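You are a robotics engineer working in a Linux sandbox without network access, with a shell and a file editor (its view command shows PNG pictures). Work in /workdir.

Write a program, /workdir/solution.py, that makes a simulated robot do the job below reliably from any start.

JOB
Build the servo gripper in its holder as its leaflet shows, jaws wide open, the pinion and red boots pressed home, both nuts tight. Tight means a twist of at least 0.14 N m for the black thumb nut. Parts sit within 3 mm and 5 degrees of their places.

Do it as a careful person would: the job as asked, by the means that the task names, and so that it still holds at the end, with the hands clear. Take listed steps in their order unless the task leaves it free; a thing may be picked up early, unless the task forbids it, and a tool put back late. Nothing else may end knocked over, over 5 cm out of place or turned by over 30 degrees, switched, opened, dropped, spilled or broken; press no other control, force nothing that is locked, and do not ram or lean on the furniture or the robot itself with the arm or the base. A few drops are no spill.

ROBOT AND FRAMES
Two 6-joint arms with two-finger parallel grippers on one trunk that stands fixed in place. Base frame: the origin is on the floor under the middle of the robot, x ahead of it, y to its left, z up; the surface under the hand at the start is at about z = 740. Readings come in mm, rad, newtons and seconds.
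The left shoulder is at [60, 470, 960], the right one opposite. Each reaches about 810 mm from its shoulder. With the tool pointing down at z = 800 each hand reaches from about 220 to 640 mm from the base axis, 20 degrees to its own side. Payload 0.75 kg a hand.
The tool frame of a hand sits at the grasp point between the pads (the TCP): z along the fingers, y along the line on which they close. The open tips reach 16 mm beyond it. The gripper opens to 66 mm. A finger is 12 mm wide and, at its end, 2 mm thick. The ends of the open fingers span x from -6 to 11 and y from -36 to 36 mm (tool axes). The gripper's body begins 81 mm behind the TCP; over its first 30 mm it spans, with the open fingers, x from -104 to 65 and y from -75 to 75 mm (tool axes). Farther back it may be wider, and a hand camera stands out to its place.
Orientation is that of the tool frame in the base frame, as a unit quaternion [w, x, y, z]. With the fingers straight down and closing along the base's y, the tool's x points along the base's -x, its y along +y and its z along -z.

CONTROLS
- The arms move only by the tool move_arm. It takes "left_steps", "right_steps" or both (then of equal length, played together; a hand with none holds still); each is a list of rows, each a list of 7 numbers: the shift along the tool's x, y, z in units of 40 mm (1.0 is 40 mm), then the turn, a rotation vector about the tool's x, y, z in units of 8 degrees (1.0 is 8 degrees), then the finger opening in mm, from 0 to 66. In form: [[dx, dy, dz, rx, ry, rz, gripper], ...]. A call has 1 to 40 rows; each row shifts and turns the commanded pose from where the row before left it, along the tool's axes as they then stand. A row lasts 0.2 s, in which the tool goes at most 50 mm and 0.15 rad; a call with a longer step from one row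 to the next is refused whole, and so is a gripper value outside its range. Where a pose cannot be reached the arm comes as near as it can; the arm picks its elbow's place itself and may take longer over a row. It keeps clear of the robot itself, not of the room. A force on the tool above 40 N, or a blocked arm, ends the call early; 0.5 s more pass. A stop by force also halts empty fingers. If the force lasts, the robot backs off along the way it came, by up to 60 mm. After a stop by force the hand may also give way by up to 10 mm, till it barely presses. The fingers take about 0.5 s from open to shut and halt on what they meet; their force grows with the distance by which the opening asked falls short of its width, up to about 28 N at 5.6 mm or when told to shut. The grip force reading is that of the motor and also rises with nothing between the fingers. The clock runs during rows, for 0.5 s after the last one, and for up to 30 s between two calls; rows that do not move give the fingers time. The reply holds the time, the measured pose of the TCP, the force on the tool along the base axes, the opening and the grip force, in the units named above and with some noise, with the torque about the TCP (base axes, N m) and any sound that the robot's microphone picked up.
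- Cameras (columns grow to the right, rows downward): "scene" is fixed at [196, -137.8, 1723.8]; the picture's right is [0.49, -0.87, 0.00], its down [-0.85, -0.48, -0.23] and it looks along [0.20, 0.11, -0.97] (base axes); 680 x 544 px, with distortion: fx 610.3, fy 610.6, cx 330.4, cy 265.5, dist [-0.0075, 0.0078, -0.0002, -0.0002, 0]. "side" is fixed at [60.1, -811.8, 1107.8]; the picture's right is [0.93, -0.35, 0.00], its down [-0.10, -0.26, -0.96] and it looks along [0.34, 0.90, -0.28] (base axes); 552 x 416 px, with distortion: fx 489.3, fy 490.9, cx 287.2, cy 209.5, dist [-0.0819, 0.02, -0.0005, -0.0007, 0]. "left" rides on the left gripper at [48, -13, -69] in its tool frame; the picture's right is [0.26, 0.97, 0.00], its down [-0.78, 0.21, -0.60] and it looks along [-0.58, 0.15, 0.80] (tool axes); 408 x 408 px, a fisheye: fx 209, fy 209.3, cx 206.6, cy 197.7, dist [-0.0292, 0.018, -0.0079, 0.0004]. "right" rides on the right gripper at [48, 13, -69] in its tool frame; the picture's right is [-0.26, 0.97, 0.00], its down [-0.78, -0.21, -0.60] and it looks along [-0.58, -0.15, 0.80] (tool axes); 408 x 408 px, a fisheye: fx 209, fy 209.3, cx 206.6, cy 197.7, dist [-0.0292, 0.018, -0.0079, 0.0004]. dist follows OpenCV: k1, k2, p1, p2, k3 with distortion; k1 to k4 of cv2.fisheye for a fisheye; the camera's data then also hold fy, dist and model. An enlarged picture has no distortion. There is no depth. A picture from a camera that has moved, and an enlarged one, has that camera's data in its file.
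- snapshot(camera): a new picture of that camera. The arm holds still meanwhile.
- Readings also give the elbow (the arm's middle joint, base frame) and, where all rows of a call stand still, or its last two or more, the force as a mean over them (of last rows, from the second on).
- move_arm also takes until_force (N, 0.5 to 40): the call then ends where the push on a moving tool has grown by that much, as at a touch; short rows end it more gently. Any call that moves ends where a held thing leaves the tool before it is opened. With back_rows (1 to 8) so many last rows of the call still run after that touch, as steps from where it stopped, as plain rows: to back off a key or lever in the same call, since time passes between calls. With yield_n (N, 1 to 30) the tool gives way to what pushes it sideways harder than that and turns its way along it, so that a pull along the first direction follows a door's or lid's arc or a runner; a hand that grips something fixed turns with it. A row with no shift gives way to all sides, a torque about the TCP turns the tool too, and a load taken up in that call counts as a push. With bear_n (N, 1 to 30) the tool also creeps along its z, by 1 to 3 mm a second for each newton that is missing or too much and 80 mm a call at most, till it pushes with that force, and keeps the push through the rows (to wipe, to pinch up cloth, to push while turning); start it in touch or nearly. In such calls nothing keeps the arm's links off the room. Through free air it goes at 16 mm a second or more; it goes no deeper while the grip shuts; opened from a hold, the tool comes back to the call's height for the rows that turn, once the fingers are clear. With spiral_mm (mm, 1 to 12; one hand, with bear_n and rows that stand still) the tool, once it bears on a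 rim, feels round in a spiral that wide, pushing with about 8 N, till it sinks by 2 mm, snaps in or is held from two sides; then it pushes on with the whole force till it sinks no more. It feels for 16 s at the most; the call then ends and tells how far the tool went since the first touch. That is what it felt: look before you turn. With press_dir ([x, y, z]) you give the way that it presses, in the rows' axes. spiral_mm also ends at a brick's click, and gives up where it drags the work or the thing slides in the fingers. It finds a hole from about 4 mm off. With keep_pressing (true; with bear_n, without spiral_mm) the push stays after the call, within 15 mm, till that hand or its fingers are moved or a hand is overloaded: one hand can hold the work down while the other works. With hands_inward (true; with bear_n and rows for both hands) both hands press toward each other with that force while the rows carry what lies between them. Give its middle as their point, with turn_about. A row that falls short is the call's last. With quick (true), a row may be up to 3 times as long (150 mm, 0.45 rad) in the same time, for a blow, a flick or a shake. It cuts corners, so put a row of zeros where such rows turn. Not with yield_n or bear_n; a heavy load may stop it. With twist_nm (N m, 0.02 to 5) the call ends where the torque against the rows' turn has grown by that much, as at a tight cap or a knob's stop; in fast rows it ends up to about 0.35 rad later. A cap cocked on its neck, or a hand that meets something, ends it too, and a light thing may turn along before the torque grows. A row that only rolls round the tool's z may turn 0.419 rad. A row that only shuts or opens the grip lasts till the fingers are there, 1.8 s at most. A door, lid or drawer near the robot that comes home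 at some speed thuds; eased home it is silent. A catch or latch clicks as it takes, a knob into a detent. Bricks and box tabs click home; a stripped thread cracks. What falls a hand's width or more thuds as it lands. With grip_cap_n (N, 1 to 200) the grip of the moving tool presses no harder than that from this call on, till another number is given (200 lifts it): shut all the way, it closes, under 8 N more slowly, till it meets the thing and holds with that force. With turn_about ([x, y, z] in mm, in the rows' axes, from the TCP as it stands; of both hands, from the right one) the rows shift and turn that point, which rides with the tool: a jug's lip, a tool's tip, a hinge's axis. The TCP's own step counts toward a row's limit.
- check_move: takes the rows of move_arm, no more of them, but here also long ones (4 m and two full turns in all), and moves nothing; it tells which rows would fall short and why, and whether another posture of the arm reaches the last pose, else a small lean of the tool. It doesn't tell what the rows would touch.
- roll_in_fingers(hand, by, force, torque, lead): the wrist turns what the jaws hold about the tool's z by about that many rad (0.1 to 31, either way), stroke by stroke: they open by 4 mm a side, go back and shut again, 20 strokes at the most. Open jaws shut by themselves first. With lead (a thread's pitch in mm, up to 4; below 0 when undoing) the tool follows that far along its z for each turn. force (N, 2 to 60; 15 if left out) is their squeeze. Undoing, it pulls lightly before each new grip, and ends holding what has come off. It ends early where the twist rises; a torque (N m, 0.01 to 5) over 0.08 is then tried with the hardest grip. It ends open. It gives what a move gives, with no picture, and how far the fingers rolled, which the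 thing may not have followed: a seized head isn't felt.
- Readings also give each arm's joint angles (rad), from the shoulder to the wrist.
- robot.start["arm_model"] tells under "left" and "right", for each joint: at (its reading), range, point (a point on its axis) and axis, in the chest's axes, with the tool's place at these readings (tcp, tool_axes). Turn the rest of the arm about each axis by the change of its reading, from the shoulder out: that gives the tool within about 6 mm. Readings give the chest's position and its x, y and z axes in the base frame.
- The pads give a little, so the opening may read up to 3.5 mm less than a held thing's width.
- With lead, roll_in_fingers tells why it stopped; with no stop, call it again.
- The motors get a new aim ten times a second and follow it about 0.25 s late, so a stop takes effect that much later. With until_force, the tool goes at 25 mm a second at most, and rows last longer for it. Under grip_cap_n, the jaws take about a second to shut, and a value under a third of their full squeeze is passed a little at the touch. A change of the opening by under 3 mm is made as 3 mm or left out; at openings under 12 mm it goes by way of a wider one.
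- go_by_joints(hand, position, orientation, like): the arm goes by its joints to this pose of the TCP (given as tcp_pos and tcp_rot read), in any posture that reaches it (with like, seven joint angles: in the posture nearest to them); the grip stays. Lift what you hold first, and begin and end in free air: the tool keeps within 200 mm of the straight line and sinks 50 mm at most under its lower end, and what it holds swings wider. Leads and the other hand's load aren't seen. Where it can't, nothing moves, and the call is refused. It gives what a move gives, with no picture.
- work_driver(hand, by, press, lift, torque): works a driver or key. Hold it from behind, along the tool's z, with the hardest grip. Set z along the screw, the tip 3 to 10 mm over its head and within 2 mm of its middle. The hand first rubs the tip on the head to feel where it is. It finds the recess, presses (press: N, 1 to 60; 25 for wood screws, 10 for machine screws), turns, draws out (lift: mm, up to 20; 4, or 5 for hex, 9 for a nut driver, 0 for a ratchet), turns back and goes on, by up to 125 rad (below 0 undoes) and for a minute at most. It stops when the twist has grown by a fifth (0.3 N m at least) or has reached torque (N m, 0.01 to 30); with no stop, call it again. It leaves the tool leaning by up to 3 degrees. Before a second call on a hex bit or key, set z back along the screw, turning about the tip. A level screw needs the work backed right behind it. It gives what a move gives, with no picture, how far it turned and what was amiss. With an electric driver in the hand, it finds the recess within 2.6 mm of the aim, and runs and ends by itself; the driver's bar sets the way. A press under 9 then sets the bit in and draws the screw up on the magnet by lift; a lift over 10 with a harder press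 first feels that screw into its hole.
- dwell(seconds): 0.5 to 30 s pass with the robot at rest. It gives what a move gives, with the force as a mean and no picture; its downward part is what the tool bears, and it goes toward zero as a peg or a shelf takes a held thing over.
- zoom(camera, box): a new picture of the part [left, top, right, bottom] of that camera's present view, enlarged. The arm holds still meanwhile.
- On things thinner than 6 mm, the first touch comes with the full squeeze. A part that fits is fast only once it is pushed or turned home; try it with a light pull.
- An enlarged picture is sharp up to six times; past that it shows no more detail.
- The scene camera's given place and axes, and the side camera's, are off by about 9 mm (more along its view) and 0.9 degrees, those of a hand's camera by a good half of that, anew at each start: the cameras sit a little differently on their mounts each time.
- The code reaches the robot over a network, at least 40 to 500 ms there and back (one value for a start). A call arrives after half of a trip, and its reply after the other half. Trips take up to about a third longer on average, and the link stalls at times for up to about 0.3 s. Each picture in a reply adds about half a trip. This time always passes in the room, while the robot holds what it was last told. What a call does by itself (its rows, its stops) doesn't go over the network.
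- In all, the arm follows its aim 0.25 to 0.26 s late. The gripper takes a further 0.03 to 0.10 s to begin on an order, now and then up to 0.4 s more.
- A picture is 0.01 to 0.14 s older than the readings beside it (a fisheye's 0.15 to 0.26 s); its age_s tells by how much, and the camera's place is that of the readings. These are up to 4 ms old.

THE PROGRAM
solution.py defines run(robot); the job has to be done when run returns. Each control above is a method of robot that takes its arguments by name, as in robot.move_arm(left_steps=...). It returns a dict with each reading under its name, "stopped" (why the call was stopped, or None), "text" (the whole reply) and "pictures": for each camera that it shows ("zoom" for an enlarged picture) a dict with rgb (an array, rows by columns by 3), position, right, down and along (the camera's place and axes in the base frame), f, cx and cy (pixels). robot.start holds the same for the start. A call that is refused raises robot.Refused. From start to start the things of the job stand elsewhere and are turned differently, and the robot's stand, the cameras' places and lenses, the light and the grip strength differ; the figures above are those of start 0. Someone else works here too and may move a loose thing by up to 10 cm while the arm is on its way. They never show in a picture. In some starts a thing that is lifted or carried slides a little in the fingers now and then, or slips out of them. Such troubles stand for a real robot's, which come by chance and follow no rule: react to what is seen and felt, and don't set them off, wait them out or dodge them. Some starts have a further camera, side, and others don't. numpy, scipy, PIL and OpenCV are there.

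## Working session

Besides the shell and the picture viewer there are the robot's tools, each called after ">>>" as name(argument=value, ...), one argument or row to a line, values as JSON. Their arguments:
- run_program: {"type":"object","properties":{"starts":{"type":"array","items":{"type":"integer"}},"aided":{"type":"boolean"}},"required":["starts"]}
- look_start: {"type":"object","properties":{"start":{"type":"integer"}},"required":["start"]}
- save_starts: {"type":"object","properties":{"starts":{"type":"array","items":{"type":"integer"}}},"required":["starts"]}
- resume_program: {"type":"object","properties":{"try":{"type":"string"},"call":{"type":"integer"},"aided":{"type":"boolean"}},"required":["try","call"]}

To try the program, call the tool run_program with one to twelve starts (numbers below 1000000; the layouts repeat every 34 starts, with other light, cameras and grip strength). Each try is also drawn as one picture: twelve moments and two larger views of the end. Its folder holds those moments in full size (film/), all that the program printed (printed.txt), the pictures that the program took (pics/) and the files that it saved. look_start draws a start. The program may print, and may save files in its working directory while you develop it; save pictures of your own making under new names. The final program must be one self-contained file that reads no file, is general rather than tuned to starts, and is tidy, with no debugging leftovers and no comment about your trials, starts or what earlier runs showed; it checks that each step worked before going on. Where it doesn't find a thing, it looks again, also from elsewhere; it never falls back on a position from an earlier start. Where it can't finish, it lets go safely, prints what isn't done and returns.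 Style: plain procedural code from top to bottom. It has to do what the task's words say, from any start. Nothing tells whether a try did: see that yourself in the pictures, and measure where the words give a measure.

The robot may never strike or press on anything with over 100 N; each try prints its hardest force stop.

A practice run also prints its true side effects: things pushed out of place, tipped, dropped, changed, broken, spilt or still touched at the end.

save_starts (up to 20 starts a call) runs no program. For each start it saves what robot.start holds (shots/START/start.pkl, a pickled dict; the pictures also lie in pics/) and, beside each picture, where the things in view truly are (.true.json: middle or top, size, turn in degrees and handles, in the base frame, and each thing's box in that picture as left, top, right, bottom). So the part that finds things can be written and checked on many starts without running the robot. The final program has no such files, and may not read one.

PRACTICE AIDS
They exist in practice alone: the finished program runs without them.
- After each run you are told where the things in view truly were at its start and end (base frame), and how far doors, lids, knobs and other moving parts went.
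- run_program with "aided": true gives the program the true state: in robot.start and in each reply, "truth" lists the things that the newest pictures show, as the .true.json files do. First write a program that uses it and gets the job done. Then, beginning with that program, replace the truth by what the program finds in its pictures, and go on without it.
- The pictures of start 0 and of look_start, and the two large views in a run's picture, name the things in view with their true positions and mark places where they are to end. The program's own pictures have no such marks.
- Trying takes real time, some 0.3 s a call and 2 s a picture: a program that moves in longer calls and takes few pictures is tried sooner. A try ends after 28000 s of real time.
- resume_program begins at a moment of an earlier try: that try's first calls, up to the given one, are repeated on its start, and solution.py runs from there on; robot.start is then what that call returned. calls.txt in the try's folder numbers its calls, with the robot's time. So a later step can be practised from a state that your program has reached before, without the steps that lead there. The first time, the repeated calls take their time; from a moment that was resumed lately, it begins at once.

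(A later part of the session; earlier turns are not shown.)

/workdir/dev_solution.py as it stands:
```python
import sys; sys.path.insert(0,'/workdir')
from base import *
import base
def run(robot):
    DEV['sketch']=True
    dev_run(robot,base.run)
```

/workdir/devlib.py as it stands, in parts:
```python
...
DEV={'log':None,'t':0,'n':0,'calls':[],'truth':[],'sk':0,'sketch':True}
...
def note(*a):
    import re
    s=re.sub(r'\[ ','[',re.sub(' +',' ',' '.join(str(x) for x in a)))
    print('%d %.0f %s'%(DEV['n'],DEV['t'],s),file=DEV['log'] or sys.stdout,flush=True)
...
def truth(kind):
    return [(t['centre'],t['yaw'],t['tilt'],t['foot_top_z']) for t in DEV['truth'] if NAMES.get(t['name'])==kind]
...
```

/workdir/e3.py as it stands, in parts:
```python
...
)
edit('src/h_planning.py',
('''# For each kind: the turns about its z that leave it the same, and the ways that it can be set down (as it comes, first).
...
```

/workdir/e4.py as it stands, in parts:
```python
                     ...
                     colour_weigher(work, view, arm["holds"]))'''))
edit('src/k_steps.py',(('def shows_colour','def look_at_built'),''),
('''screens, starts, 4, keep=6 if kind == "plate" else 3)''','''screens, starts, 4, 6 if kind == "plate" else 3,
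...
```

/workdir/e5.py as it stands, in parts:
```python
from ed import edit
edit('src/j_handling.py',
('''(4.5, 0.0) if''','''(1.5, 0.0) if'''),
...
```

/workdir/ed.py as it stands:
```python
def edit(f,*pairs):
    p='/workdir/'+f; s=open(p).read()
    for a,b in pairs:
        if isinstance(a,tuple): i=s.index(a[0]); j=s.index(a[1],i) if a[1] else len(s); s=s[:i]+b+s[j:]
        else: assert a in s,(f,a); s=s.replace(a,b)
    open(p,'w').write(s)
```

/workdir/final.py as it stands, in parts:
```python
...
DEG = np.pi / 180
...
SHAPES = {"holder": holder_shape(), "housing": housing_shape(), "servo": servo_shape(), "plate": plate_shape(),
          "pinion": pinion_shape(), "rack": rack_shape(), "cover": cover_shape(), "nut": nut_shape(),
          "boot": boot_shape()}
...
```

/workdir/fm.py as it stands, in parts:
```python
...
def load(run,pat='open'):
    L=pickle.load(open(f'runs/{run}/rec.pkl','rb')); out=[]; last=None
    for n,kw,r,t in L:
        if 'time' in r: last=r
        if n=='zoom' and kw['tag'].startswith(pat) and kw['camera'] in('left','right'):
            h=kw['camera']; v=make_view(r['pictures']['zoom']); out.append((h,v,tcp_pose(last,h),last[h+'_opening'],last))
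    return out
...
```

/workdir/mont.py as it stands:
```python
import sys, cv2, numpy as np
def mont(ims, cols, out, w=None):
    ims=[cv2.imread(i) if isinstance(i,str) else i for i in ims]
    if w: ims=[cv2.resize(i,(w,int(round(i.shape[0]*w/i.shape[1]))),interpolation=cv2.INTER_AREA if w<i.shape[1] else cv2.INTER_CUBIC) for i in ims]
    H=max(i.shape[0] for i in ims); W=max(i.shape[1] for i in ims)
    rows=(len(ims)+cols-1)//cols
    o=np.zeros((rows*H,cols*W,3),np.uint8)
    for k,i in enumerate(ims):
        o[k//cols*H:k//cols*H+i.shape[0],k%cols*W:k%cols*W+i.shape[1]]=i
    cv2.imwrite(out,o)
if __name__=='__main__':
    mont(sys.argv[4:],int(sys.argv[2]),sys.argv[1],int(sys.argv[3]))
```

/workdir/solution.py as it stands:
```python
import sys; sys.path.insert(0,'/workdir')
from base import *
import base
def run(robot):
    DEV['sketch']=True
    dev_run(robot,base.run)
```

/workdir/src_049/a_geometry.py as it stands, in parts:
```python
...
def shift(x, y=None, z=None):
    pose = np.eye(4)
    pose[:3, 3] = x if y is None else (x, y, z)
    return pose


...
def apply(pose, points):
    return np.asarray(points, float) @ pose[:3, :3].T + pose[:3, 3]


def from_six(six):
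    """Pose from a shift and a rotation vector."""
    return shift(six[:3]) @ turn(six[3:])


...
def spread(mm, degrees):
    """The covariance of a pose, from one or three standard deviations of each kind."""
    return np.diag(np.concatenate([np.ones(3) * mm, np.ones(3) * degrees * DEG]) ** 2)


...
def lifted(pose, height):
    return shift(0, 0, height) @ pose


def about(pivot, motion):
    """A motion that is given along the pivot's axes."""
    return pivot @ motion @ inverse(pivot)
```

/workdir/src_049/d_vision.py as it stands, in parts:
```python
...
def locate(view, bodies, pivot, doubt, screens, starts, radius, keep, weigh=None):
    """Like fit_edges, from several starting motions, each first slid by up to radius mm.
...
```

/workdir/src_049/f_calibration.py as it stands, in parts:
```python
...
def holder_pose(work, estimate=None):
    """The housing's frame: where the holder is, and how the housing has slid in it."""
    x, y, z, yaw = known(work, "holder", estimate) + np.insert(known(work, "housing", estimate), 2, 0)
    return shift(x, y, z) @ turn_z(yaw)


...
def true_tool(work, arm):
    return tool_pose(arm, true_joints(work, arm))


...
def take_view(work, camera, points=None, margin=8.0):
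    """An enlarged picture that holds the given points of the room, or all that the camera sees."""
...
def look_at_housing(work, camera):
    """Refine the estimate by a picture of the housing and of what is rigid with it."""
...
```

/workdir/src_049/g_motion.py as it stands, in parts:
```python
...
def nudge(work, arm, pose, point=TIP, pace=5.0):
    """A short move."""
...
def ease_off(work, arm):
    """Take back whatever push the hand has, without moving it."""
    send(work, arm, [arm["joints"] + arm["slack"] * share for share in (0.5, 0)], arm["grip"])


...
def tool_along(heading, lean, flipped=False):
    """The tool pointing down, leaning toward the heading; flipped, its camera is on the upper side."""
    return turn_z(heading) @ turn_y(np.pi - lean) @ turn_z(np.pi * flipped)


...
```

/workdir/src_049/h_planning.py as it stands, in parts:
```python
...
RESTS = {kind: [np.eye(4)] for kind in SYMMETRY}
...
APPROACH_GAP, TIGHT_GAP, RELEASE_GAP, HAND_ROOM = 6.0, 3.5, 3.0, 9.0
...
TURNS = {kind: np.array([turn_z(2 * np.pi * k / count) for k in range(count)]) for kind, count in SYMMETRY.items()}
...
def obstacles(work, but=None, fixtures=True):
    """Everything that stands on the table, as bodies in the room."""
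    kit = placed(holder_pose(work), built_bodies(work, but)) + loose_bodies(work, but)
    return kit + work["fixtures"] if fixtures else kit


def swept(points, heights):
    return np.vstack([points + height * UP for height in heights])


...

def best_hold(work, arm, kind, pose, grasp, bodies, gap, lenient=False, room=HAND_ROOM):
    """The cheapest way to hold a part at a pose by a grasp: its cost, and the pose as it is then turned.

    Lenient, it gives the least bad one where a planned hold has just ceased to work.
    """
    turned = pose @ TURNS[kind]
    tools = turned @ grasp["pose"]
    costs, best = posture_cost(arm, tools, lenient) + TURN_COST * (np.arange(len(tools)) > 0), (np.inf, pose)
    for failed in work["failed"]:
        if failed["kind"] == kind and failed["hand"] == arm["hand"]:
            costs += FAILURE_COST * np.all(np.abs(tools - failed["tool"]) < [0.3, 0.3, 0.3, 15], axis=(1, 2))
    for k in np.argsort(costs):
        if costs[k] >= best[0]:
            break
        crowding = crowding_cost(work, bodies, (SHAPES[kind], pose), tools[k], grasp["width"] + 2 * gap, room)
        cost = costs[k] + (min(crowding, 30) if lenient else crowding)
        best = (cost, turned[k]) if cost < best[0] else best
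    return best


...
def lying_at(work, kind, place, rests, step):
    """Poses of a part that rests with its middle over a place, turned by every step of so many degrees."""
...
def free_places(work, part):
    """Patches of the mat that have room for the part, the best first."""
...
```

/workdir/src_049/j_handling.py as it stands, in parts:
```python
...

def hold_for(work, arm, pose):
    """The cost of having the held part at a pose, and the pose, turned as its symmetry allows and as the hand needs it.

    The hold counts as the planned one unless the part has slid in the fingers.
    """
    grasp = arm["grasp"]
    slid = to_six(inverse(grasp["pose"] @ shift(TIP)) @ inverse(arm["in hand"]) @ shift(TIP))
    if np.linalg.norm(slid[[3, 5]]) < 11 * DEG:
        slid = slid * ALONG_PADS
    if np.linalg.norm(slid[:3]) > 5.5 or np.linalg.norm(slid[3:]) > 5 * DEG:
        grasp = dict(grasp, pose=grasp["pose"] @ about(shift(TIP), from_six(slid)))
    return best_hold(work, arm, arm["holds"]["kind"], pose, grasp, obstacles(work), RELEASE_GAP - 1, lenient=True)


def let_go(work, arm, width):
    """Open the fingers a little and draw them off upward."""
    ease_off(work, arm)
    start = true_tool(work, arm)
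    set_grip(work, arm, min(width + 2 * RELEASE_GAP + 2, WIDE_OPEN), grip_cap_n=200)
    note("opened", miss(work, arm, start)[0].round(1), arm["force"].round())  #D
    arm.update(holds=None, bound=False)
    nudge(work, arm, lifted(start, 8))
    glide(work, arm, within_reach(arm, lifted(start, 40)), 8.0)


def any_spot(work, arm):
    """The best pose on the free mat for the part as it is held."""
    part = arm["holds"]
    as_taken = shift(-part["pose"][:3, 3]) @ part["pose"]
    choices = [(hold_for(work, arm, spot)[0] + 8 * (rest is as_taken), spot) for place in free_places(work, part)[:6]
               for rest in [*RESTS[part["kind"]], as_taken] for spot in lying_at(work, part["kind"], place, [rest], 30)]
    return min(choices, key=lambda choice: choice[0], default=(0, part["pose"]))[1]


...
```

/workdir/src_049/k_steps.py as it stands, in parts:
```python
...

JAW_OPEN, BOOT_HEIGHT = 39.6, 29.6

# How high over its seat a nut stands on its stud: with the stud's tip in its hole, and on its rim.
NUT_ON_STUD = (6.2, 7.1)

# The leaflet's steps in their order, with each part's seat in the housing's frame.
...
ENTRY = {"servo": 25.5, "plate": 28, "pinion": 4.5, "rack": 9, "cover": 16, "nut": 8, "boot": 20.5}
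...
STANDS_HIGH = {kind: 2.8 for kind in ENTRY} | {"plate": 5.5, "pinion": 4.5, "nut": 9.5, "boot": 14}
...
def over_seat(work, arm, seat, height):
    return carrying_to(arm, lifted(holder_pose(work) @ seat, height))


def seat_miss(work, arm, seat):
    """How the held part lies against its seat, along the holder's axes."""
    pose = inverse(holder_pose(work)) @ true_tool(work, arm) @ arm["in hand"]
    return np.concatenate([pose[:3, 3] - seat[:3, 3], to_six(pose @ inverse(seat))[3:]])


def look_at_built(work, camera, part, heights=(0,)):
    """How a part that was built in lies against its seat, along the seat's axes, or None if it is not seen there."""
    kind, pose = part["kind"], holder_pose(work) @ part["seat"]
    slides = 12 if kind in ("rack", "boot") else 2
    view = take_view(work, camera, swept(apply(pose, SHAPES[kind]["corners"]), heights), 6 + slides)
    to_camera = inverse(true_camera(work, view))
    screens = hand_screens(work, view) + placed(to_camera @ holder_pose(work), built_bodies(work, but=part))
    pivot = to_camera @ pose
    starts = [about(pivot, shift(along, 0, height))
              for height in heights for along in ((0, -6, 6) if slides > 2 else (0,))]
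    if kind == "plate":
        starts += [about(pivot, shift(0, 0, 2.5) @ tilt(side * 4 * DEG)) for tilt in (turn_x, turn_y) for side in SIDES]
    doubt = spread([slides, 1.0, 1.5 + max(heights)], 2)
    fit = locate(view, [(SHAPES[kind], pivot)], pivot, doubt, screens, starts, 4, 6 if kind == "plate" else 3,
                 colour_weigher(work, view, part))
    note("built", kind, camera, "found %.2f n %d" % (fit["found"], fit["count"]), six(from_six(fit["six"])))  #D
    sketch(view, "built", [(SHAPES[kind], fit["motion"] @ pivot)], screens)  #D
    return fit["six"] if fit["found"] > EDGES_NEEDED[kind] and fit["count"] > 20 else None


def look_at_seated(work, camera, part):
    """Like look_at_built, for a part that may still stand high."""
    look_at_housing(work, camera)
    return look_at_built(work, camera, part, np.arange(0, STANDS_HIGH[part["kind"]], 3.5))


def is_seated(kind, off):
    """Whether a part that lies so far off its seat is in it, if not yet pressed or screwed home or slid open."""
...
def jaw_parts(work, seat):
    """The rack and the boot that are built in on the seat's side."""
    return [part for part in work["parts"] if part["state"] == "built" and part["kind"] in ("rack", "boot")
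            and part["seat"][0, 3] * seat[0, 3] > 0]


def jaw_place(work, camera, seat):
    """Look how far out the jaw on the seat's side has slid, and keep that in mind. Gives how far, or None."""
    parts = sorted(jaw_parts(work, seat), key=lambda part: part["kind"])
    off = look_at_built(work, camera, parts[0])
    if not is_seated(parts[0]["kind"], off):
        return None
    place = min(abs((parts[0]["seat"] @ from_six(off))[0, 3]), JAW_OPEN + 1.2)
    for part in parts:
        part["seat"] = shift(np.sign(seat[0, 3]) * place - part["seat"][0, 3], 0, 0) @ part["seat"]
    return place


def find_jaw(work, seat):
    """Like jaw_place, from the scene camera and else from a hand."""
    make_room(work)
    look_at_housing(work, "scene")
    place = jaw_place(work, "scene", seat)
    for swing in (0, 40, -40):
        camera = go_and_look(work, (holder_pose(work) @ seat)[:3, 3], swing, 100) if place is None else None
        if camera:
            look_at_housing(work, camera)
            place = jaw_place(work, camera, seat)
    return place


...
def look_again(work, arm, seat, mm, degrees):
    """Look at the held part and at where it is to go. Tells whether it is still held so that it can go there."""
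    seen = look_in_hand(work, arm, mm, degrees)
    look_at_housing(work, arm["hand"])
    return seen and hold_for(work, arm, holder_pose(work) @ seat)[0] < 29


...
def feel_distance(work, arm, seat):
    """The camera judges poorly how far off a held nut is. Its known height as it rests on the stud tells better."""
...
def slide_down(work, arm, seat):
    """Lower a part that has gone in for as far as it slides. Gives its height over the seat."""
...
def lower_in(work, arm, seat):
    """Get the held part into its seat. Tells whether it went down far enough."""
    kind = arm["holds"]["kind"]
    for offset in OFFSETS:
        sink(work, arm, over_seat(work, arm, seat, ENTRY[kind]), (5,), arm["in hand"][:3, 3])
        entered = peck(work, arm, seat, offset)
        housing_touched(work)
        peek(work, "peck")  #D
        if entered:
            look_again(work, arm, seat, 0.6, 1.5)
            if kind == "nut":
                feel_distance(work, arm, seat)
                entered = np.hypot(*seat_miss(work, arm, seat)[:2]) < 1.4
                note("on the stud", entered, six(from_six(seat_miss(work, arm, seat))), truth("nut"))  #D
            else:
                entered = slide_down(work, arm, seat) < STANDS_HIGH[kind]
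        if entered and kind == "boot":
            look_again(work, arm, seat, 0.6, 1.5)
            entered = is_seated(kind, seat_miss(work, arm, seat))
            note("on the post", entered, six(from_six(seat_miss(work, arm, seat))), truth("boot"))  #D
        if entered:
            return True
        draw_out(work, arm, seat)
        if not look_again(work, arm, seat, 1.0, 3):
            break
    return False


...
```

```bash
cd /workdir && cat > e6.py <<'E'
from ed import edit
edit('src/h_planning.py',
('''def best_hold(work, arm, kind, pose, grasp, bodies, gap, lenient=False, room=HAND_ROOM):
    """The cheapest way to hold a part at a pose by a grasp: its cost, and the pose as it is then turned.

    Lenient, it gives the least bad one where a planned hold has just ceased to work.
    """
    turned = pose @ TURNS[kind]
''','''def best_hold(work, arm, kind, pose, grasp, bodies, gap, lenient=False, room=HAND_ROOM, may_turn=True):
    """The cheapest way to hold a part at a pose by a grasp: its cost, and the pose as it is then turned.

    Lenient, it gives the least bad one where a planned hold has just ceased to work.
    """
    turned = pose @ (TURNS[kind] if may_turn else TURNS[kind][:1])
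'''))
edit('src/j_handling.py',
('def hold_for(work, arm, pose):','def hold_for(work, arm, pose, may_turn=True):'),
('''    return best_hold(work, arm, arm["holds"]["kind"], pose, grasp, obstacles(work), RELEASE_GAP - 1, lenient=True)
''','''    return best_hold(work, arm, arm["holds"]["kind"], pose, grasp, obstacles(work), RELEASE_GAP - 1, True,
                     may_turn=may_turn)
'''),
('''    """The best pose on the free mat for the part as it is held."""
    part = arm["holds"]
    as_taken = shift(-part["pose"][:3, 3]) @ part["pose"]
    choices = [(hold_for(work, arm, spot)[0] + 8 * (rest is as_taken), spot) for place in free_places(work, part)[:6]
               for rest in [*RESTS[part["kind"]], as_taken] for spot in lying_at(work, part["kind"], place, [rest], 30)]
''','''    """The best pose on the free mat for the held part: as it rests, else as it was taken, else as it hangs."""
    part = arm["holds"]
    rests = [(0, rest) for rest in RESTS[part["kind"]]]
    for cost, pose in ((8, part["pose"]), (16, tool_along(0, 20 * DEG) @ arm["in hand"])):
        rests.append((cost, shift(-pose[:3, 3]) @ pose))
    choices = [(hold_for(work, arm, spot)[0] + cost, spot) for place in free_places(work, part)[:6]
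               for cost, rest in rests for spot in lying_at(work, part["kind"], place, [rest], 30)]
'''))
edit('src/k_steps.py',
('''JAW_OPEN, BOOT_HEIGHT = 39.6, 29.6
''','''JAW_OPEN, BOOT_HEIGHT = 39.6, 29.6

# How far from the housing's middle a jaw is looked for, since a touch slides it inward.
JAW_PLACES = (20, 25, 30, 35, 40)
'''),
('''def look_at_built(work, camera, part, heights=(0,)):
    """How a part that was built in lies against its seat, along the seat's axes, or None if it is not seen there."""
    kind, pose = part["kind"], holder_pose(work) @ part["seat"]
    slides = 12 if kind in ("rack", "boot") else 2
    view = take_view(work, camera, swept(apply(pose, SHAPES[kind]["corners"]), heights), 6 + slides)
''','''def look_at_built(work, camera, part, slides, heights):
    """How a part that was built in lies against its seat, along the seat's axes, or None if it is not seen there.

    It is looked for at each of the slides along its seat, and at each of the heights over it.
    """
    kind, pose = part["kind"], holder_pose(work) @ part["seat"]
    shifts = [shift(along, 0, height) for height in heights for along in slides]
    view = take_view(work, camera, np.vstack([apply(pose @ off, SHAPES[kind]["corners"]) for off in shifts]), 8)
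'''),
('''    starts = [about(pivot, shift(along, 0, height))
              for height in heights for along in ((0, -6, 6) if slides > 2 else (0,))]
''','''    starts = [about(pivot, off) for off in shifts]
'''),
('''    doubt = spread([slides, 1.0, 1.5 + max(heights)], 2)
    fit = locate(view, [(SHAPES[kind], pivot)], pivot, doubt, screens, starts, 4, 6 if kind == "plate" else 3,
''','''    doubt = spread([2 + np.ptp(slides), 1.0, 1.5 + max(heights)], 2)
    fit = locate(view, [(SHAPES[kind], pivot)], pivot, doubt, screens, starts, 4, 3 + len(starts) // 2,
'''),
('''    return look_at_built(work, camera, part, np.arange(0, STANDS_HIGH[part["kind"]], 3.5))
''','''    slides = (0, -6, 6) if part["kind"] in ("rack", "boot") else (0,)
    return look_at_built(work, camera, part, slides, np.arange(0, STANDS_HIGH[part["kind"]], 3.5))
'''),
('''def jaw_place(work, camera, seat):
    """Look how far out the jaw on the seat's side has slid, and keep that in mind. Gives how far, or None."""
    parts = sorted(jaw_parts(work, seat), key=lambda part: part["kind"])
    off = look_at_built(work, camera, parts[0])
    if not is_seated(parts[0]["kind"], off):
        return None
''','''def jaw_place(work, camera, seat, places=()):
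    """Look how far out the jaw on the seat's side has slid, and keep that in mind. Gives how far, or None.

    It counts only if it is seen near where it was, or near one of the given places.
    """
    parts = sorted(jaw_parts(work, seat), key=lambda part: part["kind"])
    way, was = parts[0]["seat"][0, [0, 3]]
    slides = np.array([0] + [way * (np.sign(was) * place - was) for place in places])
    off = look_at_built(work, camera, parts[0], slides, (0,))
    if off is None or np.abs(off[0] - slides).min() > 3 or not is_seated(parts[0]["kind"], np.append(0, off[1:])):
        return None
'''),
('''    place = jaw_place(work, "scene", seat)
''','''    place = jaw_place(work, "scene", seat, JAW_PLACES)
'''),
('''            place = jaw_place(work, camera, seat)
''','''            place = jaw_place(work, camera, seat, JAW_PLACES)
'''),
('''    return seen and hold_for(work, arm, holder_pose(work) @ seat)[0] < 29
''','''    let_go_at = lifted(seat, NUT_ON_STUD[0] * (arm["holds"]["kind"] == "nut"))
    return seen and hold_for(work, arm, holder_pose(work) @ let_go_at, may_turn=False)[0] < 29


def stands_upright(work, arm, seat):
    """Whether the held part is still in line with its seat; one that catches on a rim turns in the fingers."""
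    return np.linalg.norm(seat_miss(work, arm, seat)[3:5]) < 12 * DEG
'''),
('''    ease_off(work, arm)
    for up in np.arange(seat_miss(work, arm, seat)[2] + 6, ENTRY[kind], 6):
        nudge(work, arm, over_seat(work, arm, seat, up), point)
''','''    ease_off(work, arm)
    height = seat_miss(work, arm, seat)[2]
    pose = over_seat(work, arm, seat, height) if stands_upright(work, arm, seat) else true_tool(work, arm)
    for up in np.arange(6, ENTRY[kind] - height, 6):
        nudge(work, arm, lifted(pose, up), point)
'''),
('''        if entered:
            look_again(work, arm, seat, 0.6, 1.5)
            if kind == "nut":
                feel_distance(work, arm, seat)
                entered = np.hypot(*seat_miss(work, arm, seat)[:2]) < 1.4
                note("on the stud", entered, six(from_six(seat_miss(work, arm, seat))), truth("nut"))  #D
            else:
                entered = slide_down(work, arm, seat) < STANDS_HIGH[kind]
''','''        if entered:
            look_again(work, arm, seat, 0.6, 1.5)
            entered = stands_upright(work, arm, seat)
        if entered and kind == "nut":
            feel_distance(work, arm, seat)
            entered = np.hypot(*seat_miss(work, arm, seat)[:2]) < 1.4
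            note("on the stud", entered, six(from_six(seat_miss(work, arm, seat))), truth("nut"))  #D
        elif entered:
            entered = slide_down(work, arm, seat) < STANDS_HIGH[kind]
'''))
E
PYTHONPATH=. python3 e6.py && python3 build.py && python3 lint.py; grep -n "look_at_built\|jaw_place(" src/*.py; grep -h "on the stud" runs/04[59]_start*/log.txt | sed 's/.*stud //' | cut -c1-50 | awk '{t=sqrt($5*$5+$6*$6); if (t>5) print}'
```

```text
2857 lines; over 120: 0
unused top []
src/k_steps.py:47:def look_at_built(work, camera, part, slides, heights):
src/k_steps.py:70:    """Like look_at_built, for a part that may still stand high."""
src/k_steps.py:73:    return look_at_built(work, camera, part, slides, np.arange(0, STANDS_HIGH[part["kind"]], 3.5))
src/k_steps.py:106:def jaw_place(work, camera, seat, places=()):
src/k_steps.py:114:    off = look_at_built(work, camera, parts[0], slides, (0,))
src/k_steps.py:127:    place = jaw_place(work, "scene", seat, JAW_PLACES)
src/k_steps.py:132:            place = jaw_place(work, camera, seat, JAW_PLACES)
src/k_steps.py:167:        jaw_place(work, arm["hand"], seat)
src/k_steps.py:363:    jaw_place(work, arm["hand"], part["seat"])
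False [0.8 -2.8 6. -11.4 -3.7 -0.7] [([476.0, -158
True [-0.2 -1.3 7.1 -6.6 1.7 -0.8] [([618.0, -5.0,
True [0.6 -0.9 6.9 -4. -4.5 -1.2] [([503.0, -4.0, 
```

```bash
cd /workdir && sed -n '/^def take_view/,/^def /p' src/*.py; cat base.py; cat exp_boot.py; ls runs/049_start325/*.pkl
```

```text
def take_view(work, camera, points=None, margin=8.0):
    """An enlarged picture that holds the given points of the room, or all that the camera sees."""
    lens, arm = work["lenses"][camera], work["arms"].get(camera)
    view = {"camera": camera, "pose": lens["pose"], "joints": arm["joints"] if arm else None}
    border = 60 if arm else 0
    low, high = np.array([border, border]), np.array(lens["size"]) - border
    if points is not None:
        points = apply(inverse(true_camera(work, view)), points)
        sideways = np.linalg.norm(points[:, :2], axis=1, keepdims=True) + 1e-9
        angle = np.arctan2(sideways, points[:, 2:])
        pixels = points[:, :2] / sideways * lens["f"] * (angle if arm else np.tan(np.minimum(angle, 1.4)))
        pixels = np.clip(pixels + lens["centre"], low, high)
        half = np.maximum(np.ptp(pixels, axis=0) / 2 + margin * lens["f"] / np.linalg.norm(points, axis=1).mean(), 34)
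        middle = np.clip((pixels.min(axis=0) + pixels.max(axis=0)) / 2, low + 34, high - 34)
        low, high = np.maximum(middle - half, low), np.minimum(middle + half, high)
    picture = work["robot"].zoom(camera=camera, box=[int(v) for v in (*low, *high)])["pictures"]["zoom"]
    view.update(make_view(picture), pose=camera_pose(picture))
    if arm:
        loosen(work, arm, arm["joints"])
    return view


def placed(pose, bodies):
import os
os.environ.setdefault('OMP_NUM_THREADS','1'); os.environ.setdefault('OPENBLAS_NUM_THREADS','1')
import pickle,sys,glob,re
import numpy as np
for f in sorted(glob.glob('/workdir/'+os.environ.get('SRC','src')+'/*.py'))+['/workdir/devlib.py']: exec(compile(open(f).read(),f,'exec'))
from mont import mont
DEV['sketch']=False
class Still:
    def __init__(s,n): s.start=pickle.load(open(f'/workdir/shots/{n}/start.pkl','rb'))
def all_truth(n):
    import json
    T=[]
    for f in glob.glob(f'/workdir/shots/{n}/pics/*.true.json'):
        j=json.load(open(f)); T+=j if isinstance(j,list) else j['things']
    return T
import sys; sys.path.insert(0,'/workdir')
from base import *
import base
def run(robot): dev_run(robot,body)
def body(robot):
    work=base.begin(robot)
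    part=[p for p in work['parts'] if p['kind']=='boot'  and (holder_pose(work)@p['seat'])[1,3]>holder_pose(work)[1,3]][0]
    note('before',truth('boot'))
    arms=work['arms']; ph=base.pressing_hand
    base.pressing_hand=lambda w,p,pt: ph(dict(w,arms={'left':arms['left']}),p,pt)
    part['snapped']=False
    base.PRESS_FORCES['boot']=(10,15,20,24,28)
    push_home(work,part); note('after',truth('boot'))
    arm=arms['left']
    holds, seated = holds_for(work, part), holder_pose(work) @ part["seat"]
    costs = hold_costs(work, part, seated, APPROACH_GAP - 1, ("build",)) + [grasp["cost"] for _, grasp in holds]
    arm, grasp = holds[np.argmin(costs)]
    pose = best_hold(work, arm, part["kind"], seated, grasp, obstacles(work, but=part), APPROACH_GAP - 1)[1]
    make_room(work, arm)
    travel(work, arm, lifted(pose @ grasp["pose"], LOOK_HEIGHT), 40)
    look_at_housing(work, arm["hand"])
    settle(work, arm, pose @ grasp["pose"], (24, 14, 5, 0)); arm['bound']=True
    grip(work,arm,'boot'); note('gripped',truth('boot'))
    for up in (2,4,6,9):
        nudge(work,arm,lifted(pose@grasp['pose'],up)); note('pull',up,arm['force'],miss(work,arm,pose@grasp['pose'])[0],truth('boot'),truth('holder'))
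runs/049_start325/rec.pkl
runs/049_start325/state_1223.pkl
runs/049_start325/state_127.pkl
runs/049_start325/state_1405.pkl
runs/049_start325/state_1501.pkl
runs/049_start325/state_174.pkl
runs/049_start325/state_217.pkl
runs/049_start325/state_258.pkl
runs/049_start325/state_355.pkl
runs/049_start325/state_434.pkl
runs/049_start325/state_957.pkl
```

```bash
cd /workdir && cat > t100.py <<'E'
from base import *
import base,time
from PIL import Image
class One:
    def __init__(s,r): s.r=r
    def zoom(s,**k): return s.r
def test(d):
    L=open(d+'/log.txt').read().split('\n')
    C=pickle.load(open(d+'/rec.pkl','rb'))
    Z=sorted(glob.glob(d+'/pics/*_zoom.png'),key=lambda f:int(f.split('/')[-1].split('_')[0]))
    zi={i:k for k,i in enumerate([i for i,c in enumerate(C) if c[0]=='zoom'])}
    n=[int(l.split()[0]) for l in L if 'CHECKPOINT done nut' in l][-1]
    m=[int(l.split()[0]) for l in L if 'built rack scene' in l and int(l.split()[0])>n][0]
    work=pickle.load(open(f'{d}/state_{n}.pkl','rb'))
    r=C[m-1][2]; r['pictures']['zoom']['rgb']=np.array(Image.open(Z[zi[m-1]]).convert('RGB'))
    work['robot']=One(r); DEV['log']=open('/dev/null','w')
    look_at_housing(work,'scene')
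    t=time.time()
    out=[jaw_place(work,'scene',STEPS[k][1],JAW_PLACES) for k in (8,9)]
    T=[t_ for t_ in r['truth'] if t_['name']=='rack jaw']; hy=[t_ for t_ in C[0][2]['truth'] if t_['name']=='gripper housing']
    ys=sorted({t_['centre'][1] for t_ in T}); cy=holder_pose(work)[1,3]
    return d[5:],[None if o is None else round(o,1) for o in out],[round(abs(y-round((cy+5)/50)*50+5)+25.3,1) if abs(y-cy)>0 else 0 for y in ys],ys,'%.1fs'%(time.time()-t)
from multiprocessing import Pool
for x in Pool(6).map(test,sorted(glob.glob('runs/04[59]_start*'))): print(*x)
E
python3 t100.py
```

```text
045_start128 [np.float64(29.3), np.float64(32.7)] [29.3, 33.3] [-9.0, 3.0] 2.6s
045_start196 [np.float64(32.6), np.float64(35.6)] [32.3, 36.3] [-12.0, 6.0] 2.1s
045_start54 [np.float64(37.8), np.float64(39.7)] [38.3, 40.3] [-68.0, -40.0] 2.4s
045_start56 [np.float64(40.3), np.float64(38.1)] [40.3, 38.3] [80.0, 108.0] 2.6s
045_start58 [np.float64(40.2), np.float64(36.9)] [40.3, 37.3] [30.0, 57.0] 2.5s
045_start60 [np.float64(28.1), np.float64(39.2)] [28.3, 40.3] [-8.0, 10.0] 2.6s
045_start61 [np.float64(33.9), np.float64(38.7)] [34.3, 39.3] [36.0, 59.0] 2.2s
045_start63 [np.float64(36.0), np.float64(38.9)] [36.3, 40.3] [-66.0, -40.0] 2.2s
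045_start64 [np.float64(36.3), np.float64(36.3)] [36.3, 37.3] [34.0, 57.0] 2.5s
045_start65 [np.float64(35.6), np.float64(36.6)] [35.3, 37.3] [35.0, 57.0] 2.6s
045_start94 [np.float64(32.2), np.float64(34.6)] [32.3, 35.3] [-12.0, 5.0] 2.6s
045_start99 [np.float64(39.2), np.float64(33.2)] [39.3, 33.3] [31.0, 53.0] 2.5s
049_start306 [np.float64(36.5), np.float64(39.1)] [36.3, 40.3] [-66.0, -40.0] 2.3s
049_start308 [np.float64(37.5), np.float64(39.6)] [37.3, 40.3] [-17.0, 10.0] 2.5s
049_start310 [np.float64(33.8), np.float64(38.5)] [34.3, 39.3] [-14.0, 9.0] 2.5s
049_start313 [np.float64(37.0), np.float64(40.0)] [37.3, 40.3] [-67.0, -40.0] 2.6s
049_start315 [np.float64(35.3), np.float64(38.8)] [35.3, 39.3] [-65.0, -41.0] 2.5s
049_start317 [np.float64(40.2), np.float64(31.7)] [40.3, 32.3] [30.0, 52.0] 2.7s
049_start319 [np.float64(36.3), np.float64(36.9)] [36.3, 37.3] [-66.0, -43.0] 2.5s
049_start322 [np.float64(34.7), np.float64(39.9)] [35.3, 40.3] [-65.0, -40.0] 2.4s
049_start325 [np.float64(25.2), np.float64(39.7)] [25.3, 40.3] [-5.0, 10.0] 2.1s
049_start332 [np.float64(31.9), np.float64(36.5)] [32.3, 37.3] [-12.0, 7.0] 2.0s
049_start337 [np.float64(35.7), np.float64(36.3)] [36.3, 36.3] [34.0, 56.0] 1.9s
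049_start366 [np.float64(33.3), np.float64(34.2)] [33.3, 35.3] [-13.0, 5.0] 1.9s
```

```bash
cd /workdir && cp -r src src_050 && cp dev_solution.py solution.py; df -h /workdir | tail -1
```

```text
/dev/vda        252G   28G   54G  35% /
```

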